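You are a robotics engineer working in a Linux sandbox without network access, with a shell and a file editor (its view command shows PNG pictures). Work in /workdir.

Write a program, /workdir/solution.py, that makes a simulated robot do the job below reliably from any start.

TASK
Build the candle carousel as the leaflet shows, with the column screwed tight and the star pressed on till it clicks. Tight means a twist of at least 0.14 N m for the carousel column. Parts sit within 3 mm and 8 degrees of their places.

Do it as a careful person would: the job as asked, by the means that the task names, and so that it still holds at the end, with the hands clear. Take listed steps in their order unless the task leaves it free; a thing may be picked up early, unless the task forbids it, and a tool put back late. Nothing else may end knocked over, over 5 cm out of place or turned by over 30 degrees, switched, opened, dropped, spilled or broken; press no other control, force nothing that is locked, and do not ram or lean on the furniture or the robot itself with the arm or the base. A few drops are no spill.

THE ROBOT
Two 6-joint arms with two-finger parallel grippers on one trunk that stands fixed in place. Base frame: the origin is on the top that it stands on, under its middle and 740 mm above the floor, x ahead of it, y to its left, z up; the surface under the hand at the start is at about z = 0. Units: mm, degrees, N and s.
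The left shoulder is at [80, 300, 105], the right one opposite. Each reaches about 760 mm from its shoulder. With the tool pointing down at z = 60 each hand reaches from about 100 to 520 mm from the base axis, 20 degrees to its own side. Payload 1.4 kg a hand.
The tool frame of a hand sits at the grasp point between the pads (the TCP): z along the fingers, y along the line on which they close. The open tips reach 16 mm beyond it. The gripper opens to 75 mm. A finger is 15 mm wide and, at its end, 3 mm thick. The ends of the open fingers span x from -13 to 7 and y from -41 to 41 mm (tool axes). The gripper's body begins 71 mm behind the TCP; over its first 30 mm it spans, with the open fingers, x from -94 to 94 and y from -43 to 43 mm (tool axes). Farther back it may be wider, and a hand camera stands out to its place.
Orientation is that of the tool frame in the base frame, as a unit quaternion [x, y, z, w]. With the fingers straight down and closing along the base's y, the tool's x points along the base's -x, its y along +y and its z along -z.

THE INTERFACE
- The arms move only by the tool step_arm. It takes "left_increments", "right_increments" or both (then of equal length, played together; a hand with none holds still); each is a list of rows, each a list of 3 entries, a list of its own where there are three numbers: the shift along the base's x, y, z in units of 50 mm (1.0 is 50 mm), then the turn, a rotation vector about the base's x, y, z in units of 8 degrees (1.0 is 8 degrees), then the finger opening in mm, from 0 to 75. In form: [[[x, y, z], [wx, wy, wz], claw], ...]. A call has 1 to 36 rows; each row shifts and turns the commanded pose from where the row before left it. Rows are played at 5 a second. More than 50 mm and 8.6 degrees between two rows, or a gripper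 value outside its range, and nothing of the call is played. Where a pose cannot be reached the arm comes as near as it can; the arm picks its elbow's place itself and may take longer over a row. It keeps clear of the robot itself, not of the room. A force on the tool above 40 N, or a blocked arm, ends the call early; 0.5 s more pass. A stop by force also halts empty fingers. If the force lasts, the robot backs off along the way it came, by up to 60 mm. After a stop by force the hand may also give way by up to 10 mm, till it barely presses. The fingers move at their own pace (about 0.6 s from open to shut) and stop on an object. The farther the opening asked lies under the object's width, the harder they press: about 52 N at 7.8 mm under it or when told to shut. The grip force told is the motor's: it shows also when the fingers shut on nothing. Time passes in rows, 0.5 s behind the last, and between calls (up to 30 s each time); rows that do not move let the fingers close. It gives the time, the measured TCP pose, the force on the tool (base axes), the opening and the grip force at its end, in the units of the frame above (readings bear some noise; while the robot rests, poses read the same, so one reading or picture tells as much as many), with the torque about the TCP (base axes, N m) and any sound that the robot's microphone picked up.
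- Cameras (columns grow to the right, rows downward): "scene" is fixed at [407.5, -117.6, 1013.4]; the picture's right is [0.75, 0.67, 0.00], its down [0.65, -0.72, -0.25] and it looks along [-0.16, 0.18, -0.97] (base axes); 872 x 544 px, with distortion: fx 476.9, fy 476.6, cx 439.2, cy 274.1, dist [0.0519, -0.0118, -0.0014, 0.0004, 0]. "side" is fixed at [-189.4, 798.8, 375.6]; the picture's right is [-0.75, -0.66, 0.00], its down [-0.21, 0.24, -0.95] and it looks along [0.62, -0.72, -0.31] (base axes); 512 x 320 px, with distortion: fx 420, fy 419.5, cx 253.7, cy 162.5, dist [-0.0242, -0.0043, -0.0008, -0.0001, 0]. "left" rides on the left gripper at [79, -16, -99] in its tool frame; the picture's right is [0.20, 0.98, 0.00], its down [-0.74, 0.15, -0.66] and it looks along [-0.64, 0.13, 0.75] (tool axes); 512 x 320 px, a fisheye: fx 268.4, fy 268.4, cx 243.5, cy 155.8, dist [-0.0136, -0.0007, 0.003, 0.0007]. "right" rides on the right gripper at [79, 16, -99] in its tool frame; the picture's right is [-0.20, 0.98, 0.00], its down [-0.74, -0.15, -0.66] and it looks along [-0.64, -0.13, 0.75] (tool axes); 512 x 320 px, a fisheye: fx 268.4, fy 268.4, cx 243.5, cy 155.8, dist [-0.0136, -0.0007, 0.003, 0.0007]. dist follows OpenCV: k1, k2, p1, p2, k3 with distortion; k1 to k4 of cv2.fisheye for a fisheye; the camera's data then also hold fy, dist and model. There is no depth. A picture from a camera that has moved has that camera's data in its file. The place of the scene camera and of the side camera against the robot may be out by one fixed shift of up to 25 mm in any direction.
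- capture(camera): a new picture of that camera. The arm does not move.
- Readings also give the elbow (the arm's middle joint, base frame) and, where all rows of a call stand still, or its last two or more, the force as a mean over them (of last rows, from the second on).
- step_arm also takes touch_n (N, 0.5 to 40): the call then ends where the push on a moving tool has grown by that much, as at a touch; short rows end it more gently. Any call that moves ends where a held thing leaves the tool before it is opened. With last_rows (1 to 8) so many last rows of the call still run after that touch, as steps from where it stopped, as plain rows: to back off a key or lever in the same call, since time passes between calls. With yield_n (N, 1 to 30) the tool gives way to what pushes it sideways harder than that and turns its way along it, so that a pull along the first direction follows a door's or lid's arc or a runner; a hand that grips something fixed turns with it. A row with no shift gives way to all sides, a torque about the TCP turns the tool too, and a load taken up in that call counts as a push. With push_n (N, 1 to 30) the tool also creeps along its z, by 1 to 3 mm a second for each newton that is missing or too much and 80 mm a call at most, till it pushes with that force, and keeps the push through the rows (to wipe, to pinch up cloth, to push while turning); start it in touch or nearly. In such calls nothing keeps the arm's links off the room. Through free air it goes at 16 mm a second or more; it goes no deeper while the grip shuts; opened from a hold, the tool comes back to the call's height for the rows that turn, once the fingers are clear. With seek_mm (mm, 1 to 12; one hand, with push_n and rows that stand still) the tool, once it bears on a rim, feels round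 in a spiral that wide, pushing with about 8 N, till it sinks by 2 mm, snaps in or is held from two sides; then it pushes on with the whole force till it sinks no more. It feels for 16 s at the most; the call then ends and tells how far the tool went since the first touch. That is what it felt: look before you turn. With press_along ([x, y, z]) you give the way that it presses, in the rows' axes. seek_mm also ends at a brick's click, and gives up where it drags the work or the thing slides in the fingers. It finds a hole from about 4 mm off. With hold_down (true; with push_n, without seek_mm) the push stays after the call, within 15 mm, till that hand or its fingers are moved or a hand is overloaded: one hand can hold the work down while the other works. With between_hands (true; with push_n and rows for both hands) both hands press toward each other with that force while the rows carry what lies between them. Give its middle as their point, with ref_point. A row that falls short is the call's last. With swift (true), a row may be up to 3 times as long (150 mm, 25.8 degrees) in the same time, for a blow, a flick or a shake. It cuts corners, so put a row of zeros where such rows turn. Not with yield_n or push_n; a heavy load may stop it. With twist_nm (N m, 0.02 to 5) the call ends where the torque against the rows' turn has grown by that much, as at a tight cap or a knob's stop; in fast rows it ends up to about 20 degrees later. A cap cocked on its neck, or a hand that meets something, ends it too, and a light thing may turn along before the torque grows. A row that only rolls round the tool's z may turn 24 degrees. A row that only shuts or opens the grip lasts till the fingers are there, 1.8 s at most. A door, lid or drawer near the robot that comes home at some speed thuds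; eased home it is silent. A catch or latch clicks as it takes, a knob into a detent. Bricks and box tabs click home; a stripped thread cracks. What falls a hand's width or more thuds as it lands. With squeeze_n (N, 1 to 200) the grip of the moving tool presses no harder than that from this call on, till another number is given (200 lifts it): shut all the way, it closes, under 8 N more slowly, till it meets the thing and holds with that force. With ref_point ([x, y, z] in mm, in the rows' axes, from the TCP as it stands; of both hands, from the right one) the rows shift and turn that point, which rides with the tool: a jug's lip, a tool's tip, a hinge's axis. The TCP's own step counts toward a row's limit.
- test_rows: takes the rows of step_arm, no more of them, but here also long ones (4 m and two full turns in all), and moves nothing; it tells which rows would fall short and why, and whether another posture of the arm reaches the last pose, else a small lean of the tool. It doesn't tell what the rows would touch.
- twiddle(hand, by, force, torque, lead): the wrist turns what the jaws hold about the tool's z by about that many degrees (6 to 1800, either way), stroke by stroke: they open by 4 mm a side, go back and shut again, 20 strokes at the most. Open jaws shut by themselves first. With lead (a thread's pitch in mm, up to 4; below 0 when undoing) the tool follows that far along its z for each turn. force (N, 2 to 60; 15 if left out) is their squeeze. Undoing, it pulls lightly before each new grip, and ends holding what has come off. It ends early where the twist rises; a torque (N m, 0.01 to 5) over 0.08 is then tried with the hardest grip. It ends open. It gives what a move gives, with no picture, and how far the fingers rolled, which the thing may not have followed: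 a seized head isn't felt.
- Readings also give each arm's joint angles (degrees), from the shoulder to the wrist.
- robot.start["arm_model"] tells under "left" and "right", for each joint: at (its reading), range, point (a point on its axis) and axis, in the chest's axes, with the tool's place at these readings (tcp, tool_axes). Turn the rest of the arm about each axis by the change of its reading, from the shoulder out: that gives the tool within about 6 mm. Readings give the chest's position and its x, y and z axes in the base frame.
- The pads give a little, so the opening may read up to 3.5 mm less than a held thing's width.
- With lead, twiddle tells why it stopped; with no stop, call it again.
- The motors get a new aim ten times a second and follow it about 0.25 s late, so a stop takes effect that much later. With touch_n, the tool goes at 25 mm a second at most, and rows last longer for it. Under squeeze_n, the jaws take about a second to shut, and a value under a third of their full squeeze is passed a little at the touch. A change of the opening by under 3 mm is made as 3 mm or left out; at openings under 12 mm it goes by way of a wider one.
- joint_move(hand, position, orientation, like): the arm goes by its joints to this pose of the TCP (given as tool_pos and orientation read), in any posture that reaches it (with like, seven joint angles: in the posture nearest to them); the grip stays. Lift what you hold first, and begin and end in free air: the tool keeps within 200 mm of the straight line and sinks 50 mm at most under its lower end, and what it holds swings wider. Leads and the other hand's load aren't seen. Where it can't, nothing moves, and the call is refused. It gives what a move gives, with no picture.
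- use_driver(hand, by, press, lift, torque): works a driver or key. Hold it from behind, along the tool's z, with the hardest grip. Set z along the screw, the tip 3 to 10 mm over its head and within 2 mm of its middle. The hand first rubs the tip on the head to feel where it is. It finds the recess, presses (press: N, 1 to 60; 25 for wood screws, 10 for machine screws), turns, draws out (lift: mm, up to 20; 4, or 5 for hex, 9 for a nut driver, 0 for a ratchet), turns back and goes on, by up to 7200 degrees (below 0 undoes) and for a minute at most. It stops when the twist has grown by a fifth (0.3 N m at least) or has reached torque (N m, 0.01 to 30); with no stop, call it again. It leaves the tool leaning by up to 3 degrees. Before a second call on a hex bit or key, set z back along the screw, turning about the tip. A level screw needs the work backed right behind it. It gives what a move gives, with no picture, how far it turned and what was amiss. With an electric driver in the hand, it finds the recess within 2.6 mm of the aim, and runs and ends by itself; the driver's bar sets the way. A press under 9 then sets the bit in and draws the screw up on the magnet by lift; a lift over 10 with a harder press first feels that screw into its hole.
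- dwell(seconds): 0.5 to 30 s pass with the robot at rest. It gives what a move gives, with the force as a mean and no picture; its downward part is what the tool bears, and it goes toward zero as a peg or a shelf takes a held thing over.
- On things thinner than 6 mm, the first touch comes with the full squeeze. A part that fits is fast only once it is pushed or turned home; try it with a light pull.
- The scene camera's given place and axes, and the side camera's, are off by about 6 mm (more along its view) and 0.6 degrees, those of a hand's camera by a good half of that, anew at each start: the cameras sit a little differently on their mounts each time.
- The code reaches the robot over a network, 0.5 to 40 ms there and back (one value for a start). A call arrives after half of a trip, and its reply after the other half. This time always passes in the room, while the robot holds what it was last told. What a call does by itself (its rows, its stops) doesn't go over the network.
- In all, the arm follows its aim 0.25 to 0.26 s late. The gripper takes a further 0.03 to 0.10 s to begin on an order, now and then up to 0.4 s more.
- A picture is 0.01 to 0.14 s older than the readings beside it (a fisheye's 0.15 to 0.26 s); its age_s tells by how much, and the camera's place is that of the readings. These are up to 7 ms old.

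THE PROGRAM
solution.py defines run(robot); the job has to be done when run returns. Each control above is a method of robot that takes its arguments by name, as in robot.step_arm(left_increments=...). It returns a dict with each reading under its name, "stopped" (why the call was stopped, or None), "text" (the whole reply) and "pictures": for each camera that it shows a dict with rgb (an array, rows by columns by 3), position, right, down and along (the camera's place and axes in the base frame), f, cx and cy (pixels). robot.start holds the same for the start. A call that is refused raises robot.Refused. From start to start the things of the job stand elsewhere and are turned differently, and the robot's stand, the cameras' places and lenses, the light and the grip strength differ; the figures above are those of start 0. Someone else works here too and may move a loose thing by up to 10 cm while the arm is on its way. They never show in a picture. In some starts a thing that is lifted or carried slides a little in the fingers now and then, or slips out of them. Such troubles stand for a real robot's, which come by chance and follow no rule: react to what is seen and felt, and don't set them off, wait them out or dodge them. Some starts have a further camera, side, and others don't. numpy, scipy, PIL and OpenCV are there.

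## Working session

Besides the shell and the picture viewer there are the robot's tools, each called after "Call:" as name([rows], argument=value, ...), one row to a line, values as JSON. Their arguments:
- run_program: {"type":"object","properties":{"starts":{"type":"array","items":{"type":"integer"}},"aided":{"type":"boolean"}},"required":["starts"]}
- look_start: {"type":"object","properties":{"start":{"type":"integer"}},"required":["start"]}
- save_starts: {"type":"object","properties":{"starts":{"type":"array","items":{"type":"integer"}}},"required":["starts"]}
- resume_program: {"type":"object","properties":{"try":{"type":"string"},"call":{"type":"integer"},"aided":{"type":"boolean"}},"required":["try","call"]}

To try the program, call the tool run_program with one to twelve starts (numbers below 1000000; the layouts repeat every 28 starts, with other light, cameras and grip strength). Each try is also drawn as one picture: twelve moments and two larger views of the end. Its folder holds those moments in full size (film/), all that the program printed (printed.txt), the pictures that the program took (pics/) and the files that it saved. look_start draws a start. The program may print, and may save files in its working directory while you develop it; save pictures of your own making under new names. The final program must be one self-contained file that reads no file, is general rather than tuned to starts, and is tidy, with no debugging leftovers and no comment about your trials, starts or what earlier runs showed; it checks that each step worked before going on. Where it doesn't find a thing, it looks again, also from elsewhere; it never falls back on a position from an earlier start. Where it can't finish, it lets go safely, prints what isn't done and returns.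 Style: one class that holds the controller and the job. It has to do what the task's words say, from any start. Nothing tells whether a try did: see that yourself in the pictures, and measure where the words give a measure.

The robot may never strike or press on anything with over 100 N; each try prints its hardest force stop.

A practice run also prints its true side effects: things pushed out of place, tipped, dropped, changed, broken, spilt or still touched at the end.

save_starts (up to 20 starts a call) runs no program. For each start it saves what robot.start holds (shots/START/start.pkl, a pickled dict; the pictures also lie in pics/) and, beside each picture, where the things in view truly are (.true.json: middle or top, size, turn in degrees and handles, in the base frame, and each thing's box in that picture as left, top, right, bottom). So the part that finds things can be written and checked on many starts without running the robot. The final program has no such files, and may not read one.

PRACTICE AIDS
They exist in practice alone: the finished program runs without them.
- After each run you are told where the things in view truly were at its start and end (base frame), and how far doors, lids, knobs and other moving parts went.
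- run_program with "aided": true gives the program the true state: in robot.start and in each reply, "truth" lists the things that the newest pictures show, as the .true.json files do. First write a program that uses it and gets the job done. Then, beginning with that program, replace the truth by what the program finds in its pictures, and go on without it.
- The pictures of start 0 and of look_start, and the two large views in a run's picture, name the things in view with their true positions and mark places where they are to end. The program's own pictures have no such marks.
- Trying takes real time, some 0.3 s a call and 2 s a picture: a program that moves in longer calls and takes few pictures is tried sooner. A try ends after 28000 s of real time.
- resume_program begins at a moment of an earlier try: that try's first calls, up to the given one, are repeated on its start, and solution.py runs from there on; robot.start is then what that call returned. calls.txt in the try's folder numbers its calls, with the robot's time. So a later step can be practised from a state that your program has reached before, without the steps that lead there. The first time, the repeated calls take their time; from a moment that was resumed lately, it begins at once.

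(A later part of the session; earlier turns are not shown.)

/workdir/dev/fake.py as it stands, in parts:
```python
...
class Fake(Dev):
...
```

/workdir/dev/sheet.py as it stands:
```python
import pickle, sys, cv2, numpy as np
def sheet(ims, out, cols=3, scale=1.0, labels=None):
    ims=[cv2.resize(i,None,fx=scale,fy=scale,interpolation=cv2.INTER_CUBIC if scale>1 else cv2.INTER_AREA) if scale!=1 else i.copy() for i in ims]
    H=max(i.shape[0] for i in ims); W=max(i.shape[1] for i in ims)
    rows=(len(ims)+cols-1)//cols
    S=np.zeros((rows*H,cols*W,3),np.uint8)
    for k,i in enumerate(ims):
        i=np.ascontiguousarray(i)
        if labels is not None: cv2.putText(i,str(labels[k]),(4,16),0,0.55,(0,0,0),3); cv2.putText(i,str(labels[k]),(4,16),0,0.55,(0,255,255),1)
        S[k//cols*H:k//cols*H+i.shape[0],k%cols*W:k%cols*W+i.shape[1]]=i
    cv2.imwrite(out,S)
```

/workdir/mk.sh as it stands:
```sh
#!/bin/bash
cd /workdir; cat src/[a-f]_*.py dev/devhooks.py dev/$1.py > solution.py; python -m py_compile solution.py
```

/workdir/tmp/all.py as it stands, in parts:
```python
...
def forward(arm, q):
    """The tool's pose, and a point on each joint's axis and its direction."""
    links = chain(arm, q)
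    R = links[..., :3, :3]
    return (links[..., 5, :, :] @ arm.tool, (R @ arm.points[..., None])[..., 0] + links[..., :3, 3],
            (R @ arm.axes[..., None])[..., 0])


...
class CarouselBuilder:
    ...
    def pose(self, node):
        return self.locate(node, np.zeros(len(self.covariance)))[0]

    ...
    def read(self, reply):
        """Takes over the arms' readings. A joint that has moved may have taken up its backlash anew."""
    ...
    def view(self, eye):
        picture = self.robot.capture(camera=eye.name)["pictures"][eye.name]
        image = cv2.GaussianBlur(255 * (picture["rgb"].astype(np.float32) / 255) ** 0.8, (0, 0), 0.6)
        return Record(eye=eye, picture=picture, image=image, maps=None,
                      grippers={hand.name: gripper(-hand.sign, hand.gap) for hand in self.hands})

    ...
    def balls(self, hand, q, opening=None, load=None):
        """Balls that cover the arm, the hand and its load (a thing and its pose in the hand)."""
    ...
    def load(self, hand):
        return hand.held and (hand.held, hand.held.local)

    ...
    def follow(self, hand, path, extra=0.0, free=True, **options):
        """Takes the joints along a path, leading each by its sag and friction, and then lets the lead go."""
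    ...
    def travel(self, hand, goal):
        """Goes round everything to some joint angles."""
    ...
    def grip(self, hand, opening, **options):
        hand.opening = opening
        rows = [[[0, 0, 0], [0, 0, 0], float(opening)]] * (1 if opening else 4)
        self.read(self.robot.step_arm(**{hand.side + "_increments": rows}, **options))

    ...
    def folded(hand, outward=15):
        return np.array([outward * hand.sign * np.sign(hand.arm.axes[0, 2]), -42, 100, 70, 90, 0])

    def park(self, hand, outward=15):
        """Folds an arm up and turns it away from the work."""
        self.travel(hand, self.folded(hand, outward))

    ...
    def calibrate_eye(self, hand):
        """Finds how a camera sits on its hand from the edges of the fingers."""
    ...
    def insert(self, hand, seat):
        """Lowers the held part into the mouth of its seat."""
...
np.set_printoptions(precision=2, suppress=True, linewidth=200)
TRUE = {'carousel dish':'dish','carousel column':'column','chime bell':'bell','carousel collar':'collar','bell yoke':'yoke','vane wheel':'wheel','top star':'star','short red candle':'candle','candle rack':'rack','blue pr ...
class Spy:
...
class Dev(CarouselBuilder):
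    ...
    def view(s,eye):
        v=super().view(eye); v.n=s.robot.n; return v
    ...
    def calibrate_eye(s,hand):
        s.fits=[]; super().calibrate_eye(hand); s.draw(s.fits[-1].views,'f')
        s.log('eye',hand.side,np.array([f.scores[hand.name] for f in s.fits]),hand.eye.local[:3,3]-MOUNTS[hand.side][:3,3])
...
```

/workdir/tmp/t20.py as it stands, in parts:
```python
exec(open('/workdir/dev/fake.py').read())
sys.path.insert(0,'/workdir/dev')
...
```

View /workdir/tmp/a.png

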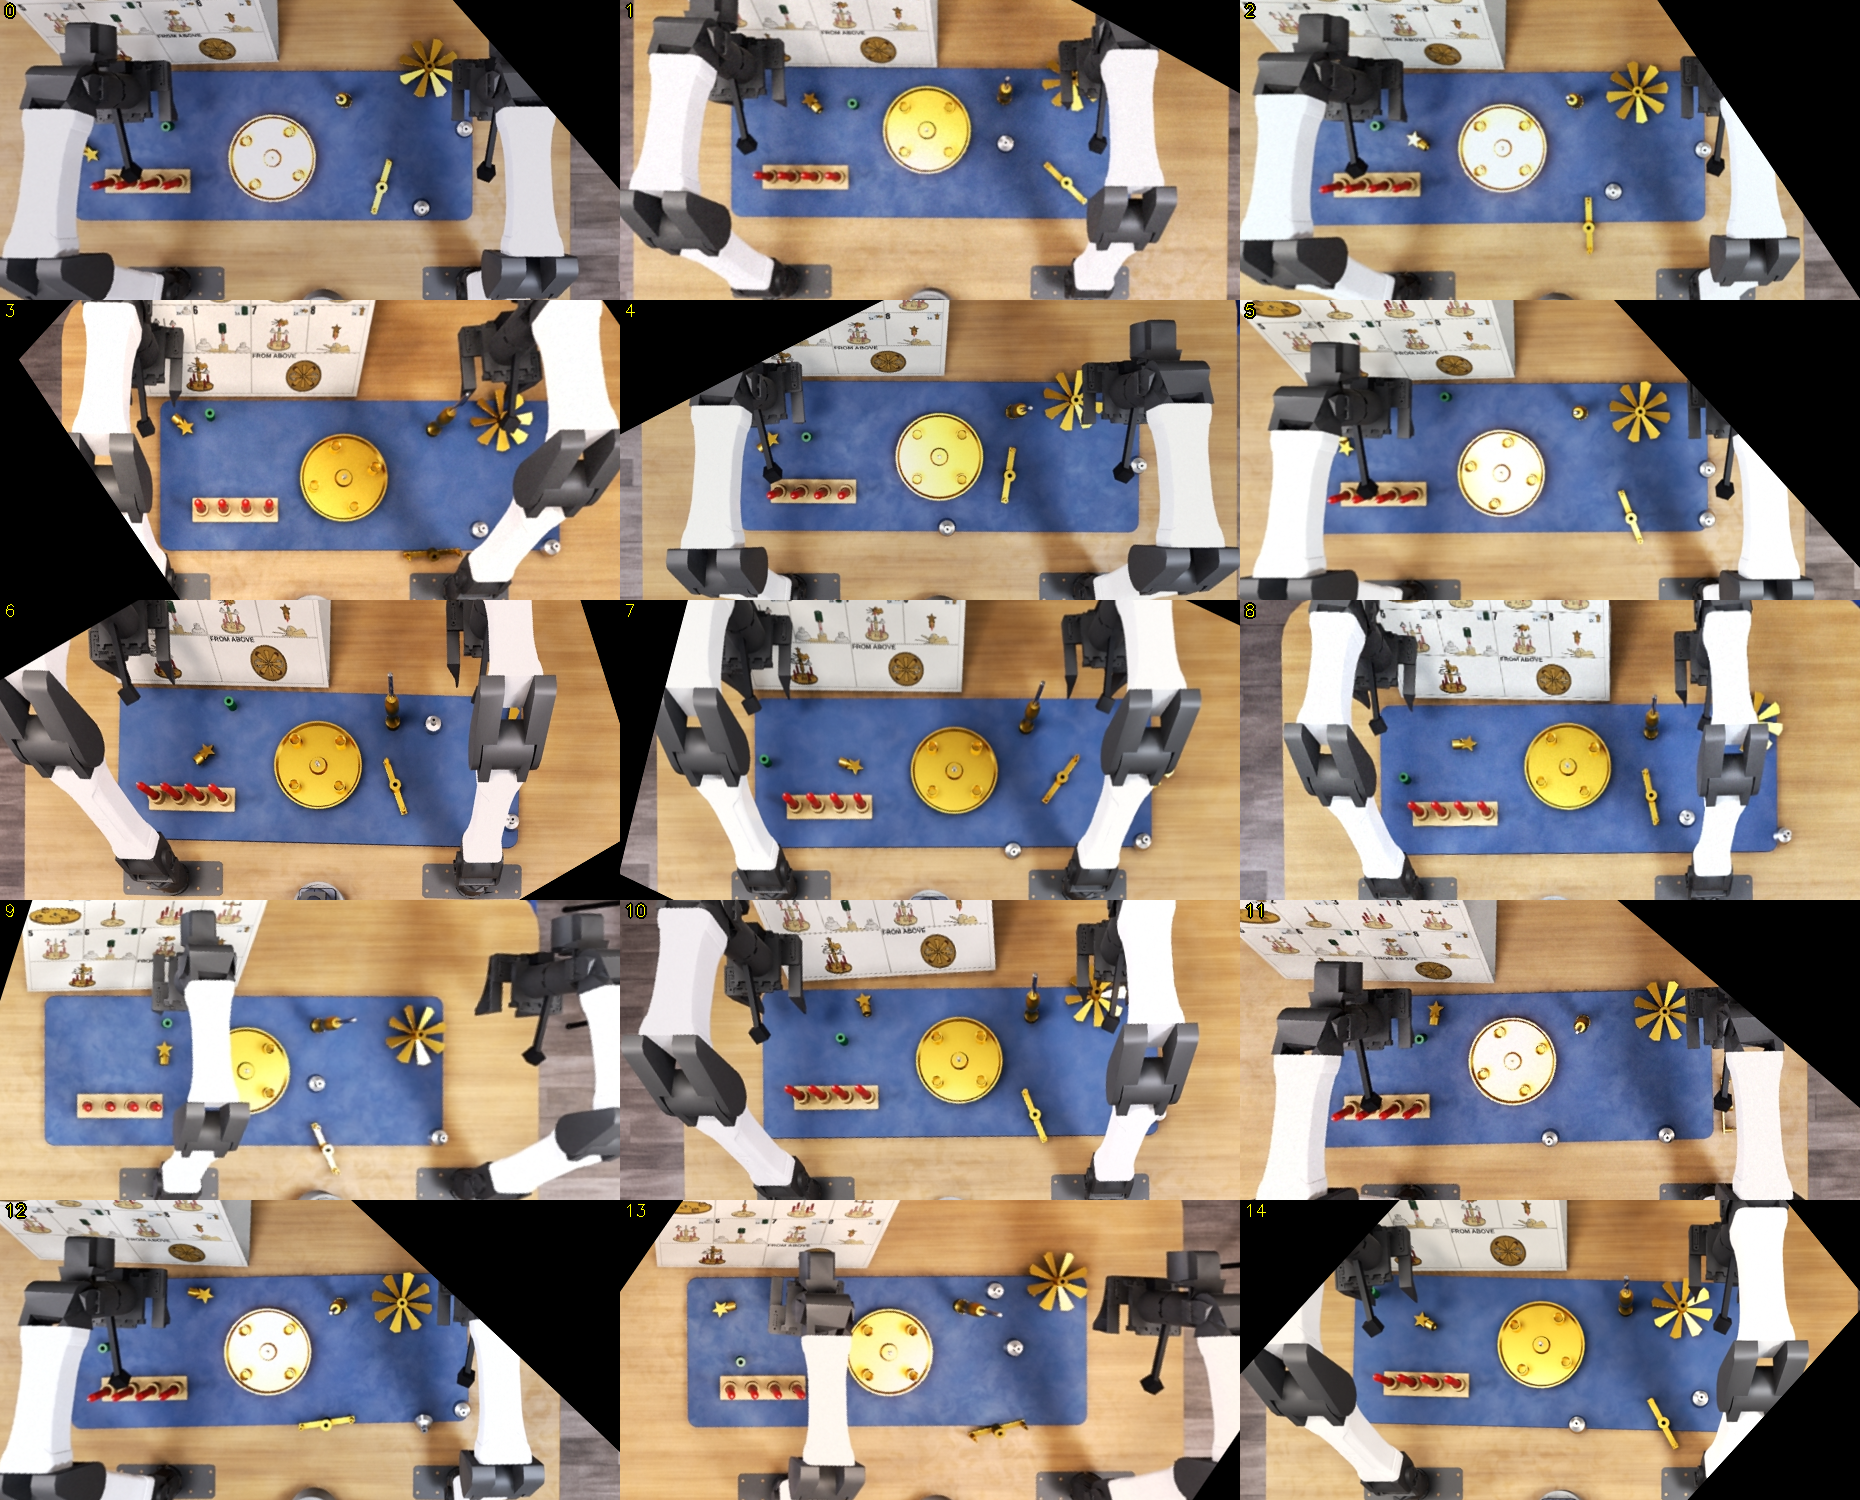

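View /workdir/tmp/b.png

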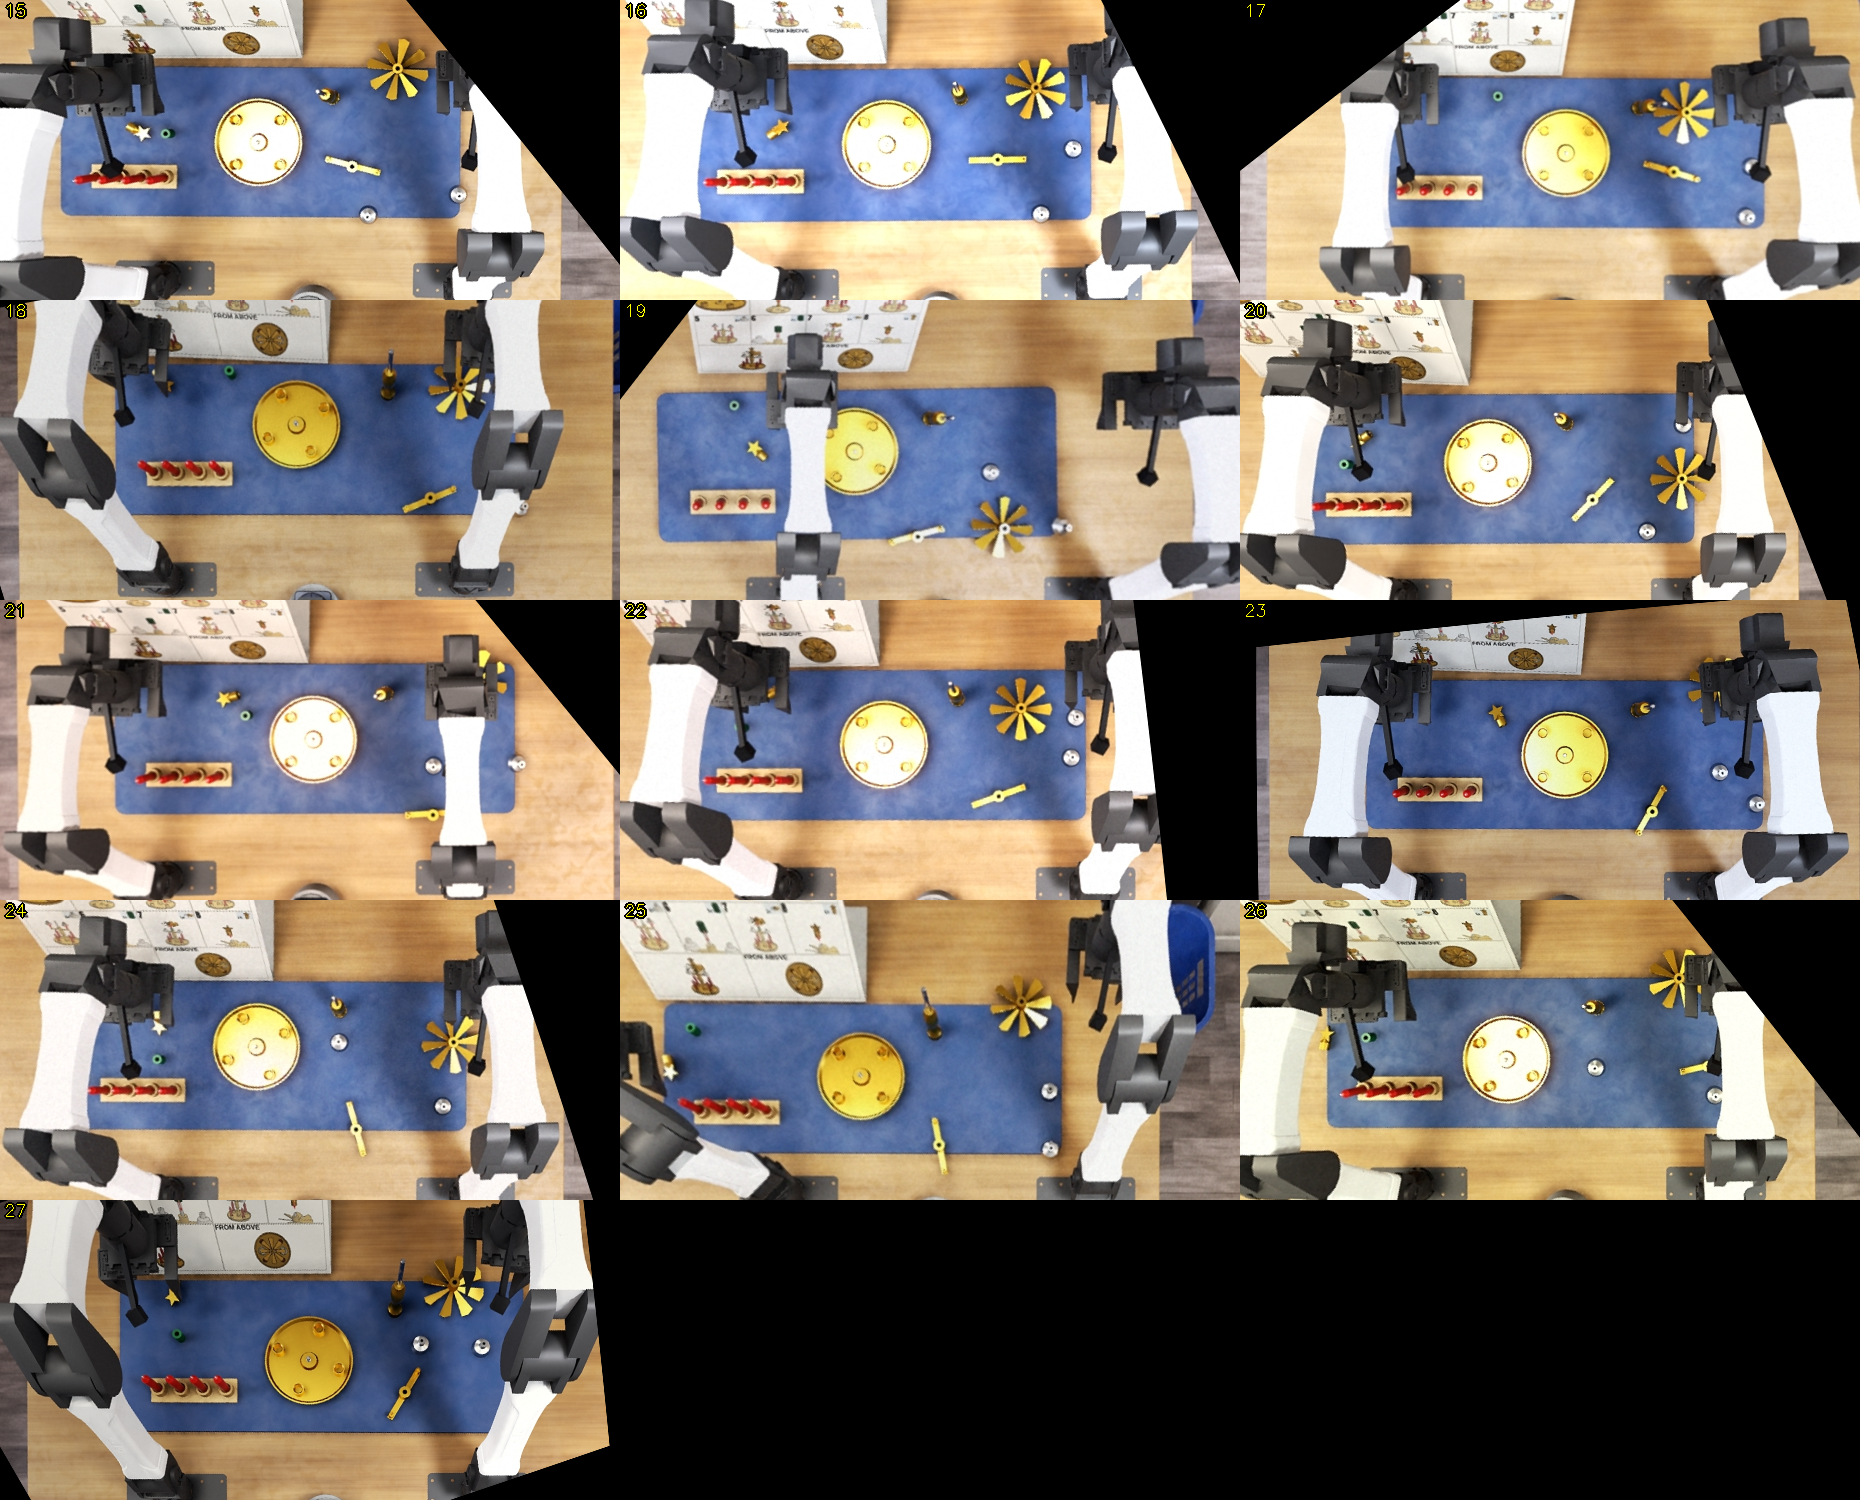

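```bash
cd /workdir; cat > tmp/t21.py <<'E'
exec(open('/workdir/dev/fake.py').read())
s=Fake(0); h=s.left
print(h.arm.limits, h.arm.axes[0], s.right.arm.axes[0], h.q)
for q in ([0,-42,100,70,90,0],[0,-15,91,86,90,0],[0,-25,100,86,90,0],[0,-35,108,86,90,0],[0,-20,90,86,90,0],[0,-10,80,86,90,0],[0,0,70,86,90,0],[0,-5,70,86,90,0],[0,5,76,80,90,0],[0,-45,115,86,90,0]):
    T=forward(h.arm,np.array(q,float))[0]; C=T@h.eye.local; c,r=s.balls(h,np.array(q,float))
    print(q,'tcp',T[:3,3].round(),'cam',C[:3,3].round(),'elev',round(np.degrees(np.arcsin(-C[2,2]))),'lowest',(c[:-13,2]-r[:-13]).min().round(),'front',(c[:,0]+r).max().round(),'back',(c[:,0]-r).min().round())
for st in range(28):
    s=Fake(st,True); T={t['name']:t for t in s.robot.start['truth']}
    print(st,s.pose(s.left)[:3,3].round(),s.pose(s.right)[:3,3].round(),'mat',T['blue prep board']['centre'][:2],T['blue prep board']['yaw'],'leaf',np.subtract(T['carousel leaflet']['centre'],T['blue prep board']['centre'])[:2] if 'carousel leaflet' in T else None,T.get('carousel leaflet',{}).get('yaw'),'col',T['carousel column']['centre'][:2],[n for n in T if n not in TRUE])
E
python tmp/t21.py
```

```text
[[-148.  -88.    2.  -88.    2. -118.]
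 [ 173.  118.  175.   88.  178.  118.]] [ 0.  0. -1.] [0. 0. 1.] [ 0.5  24.97 76.33 79.44 89.3   0.6 ]
[0, -42, 100, 70, 90, 0] tcp [242. 300. 299.] cam [114. 284. 298.] elev -2 lowest 284.0 front 258.0 back -140.0
[0, -15, 91, 86, 90, 0] tcp [267. 300. 235.] cam [161. 284. 306.] elev 31 lowest 219.0 front 338.0 back -31.0
[0, -25, 100, 86, 90, 0] tcp [226. 300. 224.] cam [119. 284. 293.] elev 30 lowest 208.0 front 294.0 back -75.0
[0, -35, 108, 86, 90, 0] tcp [190. 300. 210.] cam [ 81. 284. 275.] elev 28 lowest 194.0 front 252.0 back -114.0
[0, -20, 90, 86, 90, 0] tcp [257. 300. 256.] cam [144. 284. 315.] elev 25 lowest 239.0 front 313.0 back -53.0
[0, -10, 80, 86, 90, 0] tcp [301. 300. 268.] cam [189. 284. 327.] elev 25 lowest 251.0 front 358.0 back -9.0
[0, 0, 70, 86, 90, 0] tcp [347. 300. 272.] cam [235. 284. 331.] elev 25 lowest 255.0 front 404.0 back 17.0
[0, -5, 70, 86, 90, 0] tcp [332. 300. 295.] cam [214. 284. 343.] elev 20 lowest 278.0 front 381.0 back 14.0
[0, 5, 76, 80, 90, 0] tcp [372. 300. 224.] cam [265. 284. 293.] elev 30 lowest 208.0 front 440.0 back 17.0
[0, -45, 115, 86, 90, 0] tcp [161. 300. 195.] cam [ 48. 284. 253.] elev 25 lowest 178.0 front 217.0 back -150.0
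0 [396. 295. 116.] [ 398. -295.  121.] mat [340.0, 100.0] -90.0 leaf [260. 201.] -89.0 col [430.0, -45.0] []
1 [398. 295. 116.] [ 398. -295.  121.] mat [340.0, 0.0] -90.0 leaf [248. 200.] -90.0 col [430.0, -145.0] []
2 [399. 294. 115.] [ 399. -294.  121.] mat [340.0, 100.0] -90.0 leaf [258. 206.] -91.0 col [430.0, -45.0] []
3 [397. 296. 119.] [ 398. -300.  124.] mat [290.0, -100.0] -90.0 leaf [255. 217.] -90.0 col [380.0, -245.0] []
4 [398. 294. 115.] [ 398. -294.  121.] mat [330.0, 1.0] -90.0 leaf [258. 199.] -90.0 col [419.0, -145.0] []
5 [397. 294. 120.] [ 395. -295.  125.] mat [340.0, 100.0] -90.0 leaf [254. 200.] -89.0 col [430.0, -45.0] []
6 [397. 295. 117.] [ 398. -295.  122.] mat [282.0, 8.0] -91.0 leaf [259. 191.] -91.0 col [370.0, -139.0] []
7 [399. 295. 114.] [ 398. -295.  120.] mat [290.0, -50.0] -90.0 leaf [263. 193.] -91.0 col [380.0, -195.0] []
8 [398. 296. 115.] [ 398. -295.  121.] mat [290.0, -50.0] -90.0 leaf [258. 145.] -91.0 col [380.0, -195.0] []
9 [399. 294. 115.] [ 398. -295.  120.] mat [290.0, 150.0] -90.0 leaf [260. 227.] -89.0 col [380.0, 5.0] []
10 [392. 295. 117.] [ 398. -294.  121.] mat [323.0, -18.0] -90.0 leaf [273. 140.] -87.0 col [413.0, -163.0] []
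11 [398. 295. 116.] [ 399. -295.  121.] mat [328.0, 94.0] -89.0 leaf [272. 243.] -91.0 col [421.0, -49.0] []
12 [398. 294. 111.] [ 400. -295.  120.] mat [327.0, 92.0] -89.0 leaf [271. 250.] -92.0 col [421.0, -51.0] []
13 [399. 295. 116.] [ 399. -294.  120.] mat [340.0, 100.0] -90.0 leaf [266. 248.] -91.0 col [430.0, -45.0] []
14 [398. 294. 116.] [ 399. -294.  121.] mat [325.0, 18.0] -91.0 leaf [263. 182.] -90.0 col [411.0, -129.0] []
15 [397. 294. 122.] [ 399. -295.  120.] mat [336.0, 108.0] -90.0 leaf [264. 127.] -90.0 col [427.0, -37.0] []
16 [397. 294. 115.] [ 398. -295.  120.] mat [340.0, 100.0] -90.0 leaf [259. 211.] -90.0 col [430.0, -45.0] []
17 [398. 294. 115.] [ 400. -296.  120.] mat [340.0, 0.0] -90.0 leaf [251. 217.] -90.0 col [430.0, -145.0] []
18 [395. 298. 116.] [ 398. -294.  121.] mat [340.0, 0.0] -90.0 leaf [257. 181.] -92.0 col [430.0, -145.0] []
19 [399. 294. 113.] [ 399. -295.  121.] mat [322.0, 177.0] -89.0 leaf [281. 109.] -90.0 col [414.0, 33.0] []
20 [398. 295. 116.] [ 397. -295.  122.] mat [316.0, 113.0] -90.0 leaf [272. 257.] -92.0 col [406.0, -32.0] []
21 [399. 294. 119.] [ 395. -294.  124.] mat [340.0, 0.0] -90.0 leaf [252. 220.] -91.0 col [430.0, -145.0] []
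22 [398. 295. 111.] [ 399. -295.  124.] mat [340.0, 100.0] -90.0 leaf [253. 224.] -89.0 col [430.0, -45.0] []
23 [400. 295. 109.] [ 399. -294.  120.] mat [333.0, 0.0] -90.0 leaf [265. 174.] -92.0 col [423.0, -145.0] []
24 [396. 295. 115.] [ 398. -295.  120.] mat [340.0, 100.0] -90.0 leaf [248. 200.] -90.0 col [430.0, -45.0] []
25 [228. 506. 127.] [ 397. -295.  126.] mat [290.0, 150.0] -90.0 leaf [253. 204.] -90.0 col [380.0, 5.0] []
26 [397. 295. 114.] [ 399. -295.  121.] mat [325.0, 80.0] -90.0 leaf [263. 220.] -90.0 col [414.0, -65.0] ['grey prep board']
27 [397. 295. 115.] [ 399. -295.  121.] mat [326.0, 10.0] -90.0 leaf [262. 190.] -90.0 col [415.0, -136.0] []
```

```bash
cd /workdir; grep -A17 -e '-- 26' all_truth.txt | tail -4
cat > dev/t_data.py <<'E'
def run(robot):
    s=Dev(robot); out=[]; truth={}
    def snap(tag,eye):
        v=s.view(eye)
        out.append(dict(tag=tag,eye=eye.name,picture={k:v.picture[k] for k in v.picture},q=[h.q.copy() for h in s.hands],gap=[h.gap for h in s.hands]))
    for h in s.hands:
        s.follow(h,h.q+np.outer(np.linspace(.25,1,4),(0,-18,0,0,0,0)))
        s.park(h); s.calibrate_eye(h); s.grip(h,75)
    snap('fold15',s.scene)
    for h in s.hands: s.park(h,100)
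    snap('fold100',s.scene)
    for h in s.hands:
        for o in (20,-20,-60):
            q=s.folded(h,o); q[1:4]=-25,100,86
            s.travel(h,q); snap(o,h.eye)
        s.park(h,100)
    pickle.dump(dict(start={k:v for k,v in robot.start.items()},eyes=[h.eye.local for h in s.hands],views=out,truth=s.robot.truth),open('data.pkl','wb'))
E
./mk.sh t_data
```

```text
   carousel leaflet [588.0, 300.0, 133.0] [420.0, 193.0, 265.0] -90.0 0 [0.0, 265.0] 
   blue prep board [325.0, 80.0, 4.0] [800.0, 300.0, 8.0] -90.0 0 [0.0, 8.0] 
   grey prep board [205.0, 100.0, -231.0] [860.0, 340.0, 8.0] -90.0 0 [-235.0, -227.0] 
-- 27
```

Call:
run_program(starts=[31,37,39], aided=true)

```text
start 31: the program ran to its end; ended at 66 s after 34 calls; force stops 0; side effects: none; picture: runs/020_start31/film.png
truly, at the start (base frame, mm): carousel dish middle [282.0, -65.0, 21.0], turned -118.0 degrees; short red candle middle [220.0, 216.0, 51.0], turned -90.0 degrees; short red candle middle [220.0, 172.0, 51.0], turned -90.0 degrees; short red candle middle [220.0, 128.0, 51.0], turned -90.0 degrees; short red candle middle [220.0, 84.0, 51.0], turned -90.0 degrees; bell yoke middle [128.0, -243.0, 18.0], turned 94.0 degrees; chime bell middle [145.0, -479.0, 20.0], turned 69.0 degrees; chime bell middle [180.0, -336.0, 20.0], turned -88.0 degrees; carousel collar middle [406.0, 199.0, 19.0], turned -80.0 degrees; vane wheel middle [398.0, -380.0, 20.0], turned -42.0 degrees; carousel column middle [380.0, -245.0, 97.0], turned -90.0 degrees; top star middle [387.0, 252.0, 15.0], turned -39.0 degrees; carousel leaflet middle [545.0, 117.0, 133.0], turned -90.0 degrees; candle rack middle [220.0, 150.0, 18.0], turned -90.0 degrees; blue prep board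 middle [290.0, -100.0, 4.0], turned -90.0 degrees
truly, at the end (base frame, mm): carousel dish middle [282.0, -65.0, 21.0], turned -118.0 degrees; short red candle middle [220.0, 216.0, 51.0], turned -90.0 degrees; short red candle middle [220.0, 172.0, 51.0], turned -90.0 degrees; short red candle middle [220.0, 128.0, 51.0], turned -90.0 degrees; short red candle middle [220.0, 84.0, 51.0], turned -90.0 degrees; bell yoke middle [128.0, -243.0, 18.0], turned 94.0 degrees; chime bell middle [145.0, -479.0, 20.0], turned 69.0 degrees; chime bell middle [180.0, -336.0, 20.0], turned -88.0 degrees; carousel collar middle [406.0, 199.0, 19.0], turned -80.0 degrees; vane wheel middle [398.0, -380.0, 20.0], turned -42.0 degrees; carousel column middle [380.0, -245.0, 97.0], turned -90.0 degrees; top star middle [387.0, 252.0, 15.0], turned -39.0 degrees

start 37: the program ran to its end; ended at 66 s after 34 calls; force stops 0; side effects: none; picture: runs/020_start37/film.png
truly, at the start (base frame, mm): carousel dish middle [290.0, 150.0, 21.0], turned -90.0 degrees; short red candle middle [220.0, 466.0, 51.0], turned -90.0 degrees; short red candle middle [220.0, 422.0, 51.0], turned -90.0 degrees; short red candle middle [220.0, 378.0, 51.0], turned -90.0 degrees; short red candle middle [220.0, 334.0, 51.0], turned -90.0 degrees; bell yoke middle [134.0, -11.0, 22.0], turned -154.0 degrees; chime bell middle [157.0, -238.0, 20.0], turned 51.0 degrees; chime bell middle [265.0, 8.0, 20.0], turned -30.0 degrees; carousel collar middle [384.0, 308.0, 19.0], turned -91.0 degrees; vane wheel middle [362.0, -192.0, 20.0], turned -164.0 degrees; carousel column middle [380.0, 5.0, 97.0], turned -90.0 degrees; top star middle [326.0, 312.0, 15.0], turned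 89.0 degrees; carousel leaflet middle [550.0, 377.0, 133.0], turned -89.0 degrees; blue prep board middle [290.0, 150.0, 4.0], turned -90.0 degrees; candle rack middle [220.0, 400.0, 18.0], turned -90.0 degrees
truly, at the end (base frame, mm): carousel dish middle [290.0, 150.0, 21.0], turned -90.0 degrees; short red candle middle [220.0, 466.0, 51.0], turned -90.0 degrees; short red candle middle [220.0, 422.0, 51.0], turned -90.0 degrees; short red candle middle [220.0, 378.0, 51.0], turned -90.0 degrees; short red candle middle [220.0, 334.0, 51.0], turned -90.0 degrees; bell yoke middle [134.0, -11.0, 22.0], turned -154.0 degrees; chime bell middle [157.0, -238.0, 20.0], turned 51.0 degrees; chime bell middle [265.0, 8.0, 20.0], turned -30.0 degrees; carousel collar middle [384.0, 308.0, 19.0], turned -91.0 degrees; vane wheel middle [362.0, -192.0, 20.0], turned -164.0 degrees; carousel column middle [380.0, 5.0, 97.0], turned -90.0 degrees; top star middle [326.0, 312.0, 15.0], turned 89.0 degrees; candle rack middle [220.0, 400.0, 18.0], turned -90.0 degrees

start 39: the program ran to its end; ended at 66 s after 34 calls; force stops 0; side effects: none; picture: runs/020_start39/film.png
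truly, at the start (base frame, mm): carousel dish middle [344.0, 90.0, 21.0], turned -22.0 degrees; short red candle middle [252.0, 409.0, 51.0], turned -89.0 degrees; short red candle middle [253.0, 365.0, 51.0], turned -89.0 degrees; short red candle middle [254.0, 321.0, 51.0], turned -89.0 degrees; short red candle middle [255.0, 277.0, 51.0], turned -89.0 degrees; bell yoke middle [254.0, -338.0, 11.0], turned 3.0 degrees; chime bell middle [196.0, -214.0, 20.0], turned 40.0 degrees; chime bell middle [190.0, 17.0, 20.0], turned 98.0 degrees; carousel collar middle [390.0, 271.0, 19.0], turned -116.0 degrees; vane wheel middle [442.0, -210.0, 20.0], turned 161.0 degrees; carousel column middle [421.0, -49.0, 97.0], turned -89.0 degrees; top star middle [441.0, 244.0, 15.0], turned 86.0 degrees; candle rack middle [253.0, 343.0, 18.0], turned -89.0 degrees; carousel leaflet middle [600.0, 337.0, 133.0], turned -91.0 degrees; blue prep board middle [328.0, 94.0, 4.0], turned -89.0 degrees
truly, at the end (base frame, mm): carousel dish middle [344.0, 90.0, 21.0], turned -22.0 degrees; short red candle middle [252.0, 409.0, 51.0], turned -89.0 degrees; short red candle middle [253.0, 365.0, 51.0], turned -89.0 degrees; short red candle middle [254.0, 321.0, 51.0], turned -89.0 degrees; short red candle middle [255.0, 277.0, 51.0], turned -89.0 degrees; bell yoke middle [254.0, -338.0, 11.0], turned 3.0 degrees; chime bell middle [196.0, -214.0, 20.0], turned 40.0 degrees; chime bell middle [190.0, 17.0, 20.0], turned 98.0 degrees; carousel collar middle [390.0, 271.0, 19.0], turned -116.0 degrees; vane wheel middle [442.0, -210.0, 20.0], turned 161.0 degrees; carousel column middle [421.0, -49.0, 97.0], turned -89.0 degrees; top star middle [441.0, 244.0, 15.0], turned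 86.0 degrees; candle rack middle [253.0, 343.0, 18.0], turned -89.0 degrees
```

```bash
cd /workdir; ls runs | tail -3; cat runs/020_start31/log.txt
```

```text
020_start31
020_start37
020_start39
   6     1  eye left [0.87 0.83] [ 3.85 -1.26  0.49]
  13     1  eye right [0.87 0.85] [-4.9  -0.62  5.17]
```

```bash
cd /workdir; python - <<'E'
import pickle,sys,cv2; sys.path.insert(0,'dev')
from sheet import sheet
d=pickle.load(open('runs/020_start31/data.pkl','rb'))
ims=[v['picture']['rgb'][:,:,::-1] for v in d['views']]
ims=[cv2.resize(i,(512,320),interpolation=cv2.INTER_AREA) if k<2 else i[::-1,::-1] for k,i in enumerate(ims)]
d=pickle.load(open('runs/020_start39/data.pkl','rb'))
ims2=[v['picture']['rgb'][:,:,::-1] for v in d['views']]
ims2=[cv2.resize(i,(512,320),interpolation=cv2.INTER_AREA) if k<2 else i[::-1,::-1] for k,i in enumerate(ims2)]
sheet(ims+ims2,'tmp/a.png',4,0.9)
E
```

```text
(no output)
```

View /workdir/tmp/a.png

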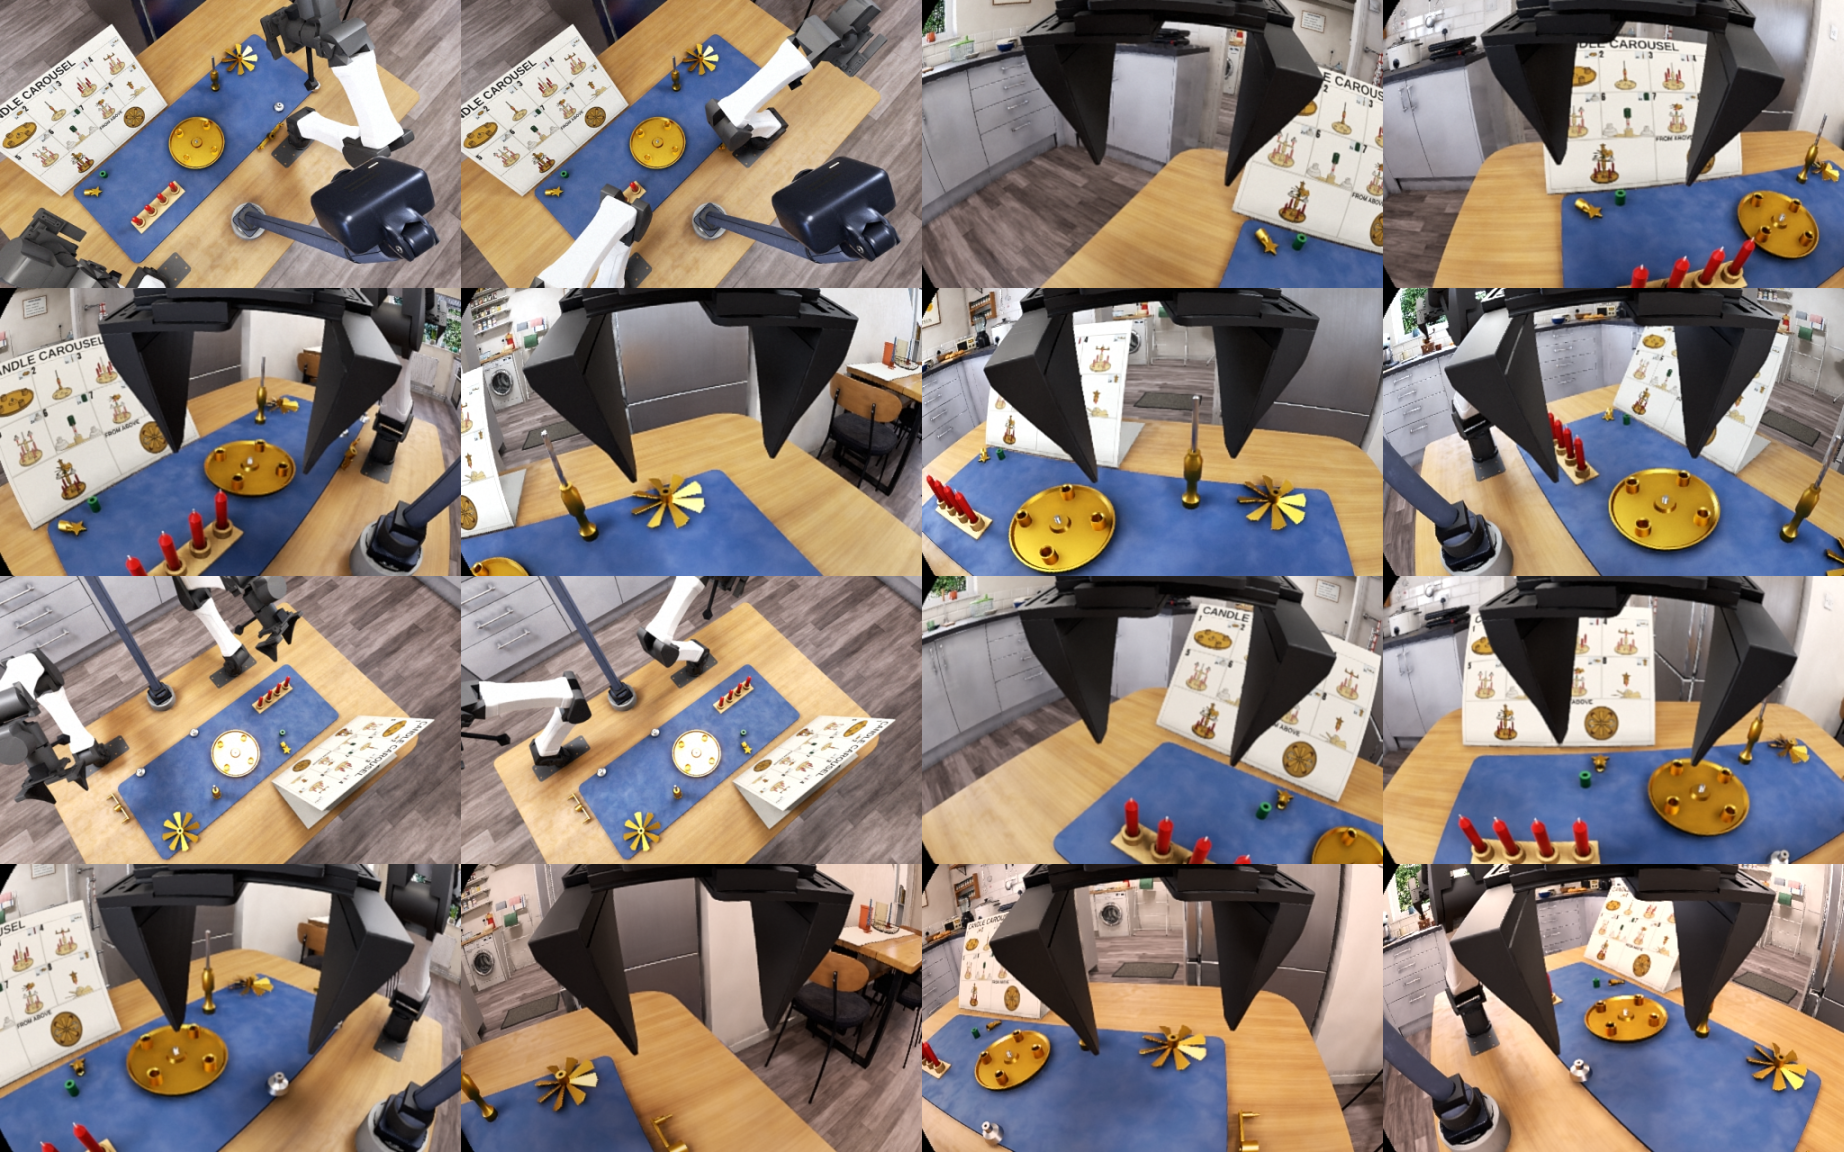

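```bash
cd /workdir; cat > dev/t_data.py <<'E'
def run(robot):
    s=Dev(robot); out=[]
    def snap(tag,eye):
        v=s.view(eye)
        out.append(dict(tag=tag,eye=eye.name,picture={k:v.picture[k] for k in v.picture},q=[h.q.copy() for h in s.hands],gap=[h.gap for h in s.hands]))
    for h in s.hands:
        s.follow(h,h.q+np.outer(np.linspace(.25,1,4),(0,-18,0,0,0,0)))
        s.park(h); s.calibrate_eye(h); s.grip(h,75)
    snap('fold15',s.scene)
    for h in s.hands:
        q=s.folded(h,100); q[1:4]=-12,100,40
        s.travel(h,q)
    snap('fold100',s.scene)
    for h in s.hands:
        for o in (-20,-50):
            q=s.folded(h,o); q[1:4]=-25,100,86
            s.travel(h,q); snap(o,h.eye)
        s.park(h,15)
    pickle.dump(dict(start={k:v for k,v in robot.start.items()},eyes=[h.eye.local for h in s.hands],views=out,truth=s.robot.truth),open('data.pkl','wb'))
E
./mk.sh t_data
```

```text
(no output)
```

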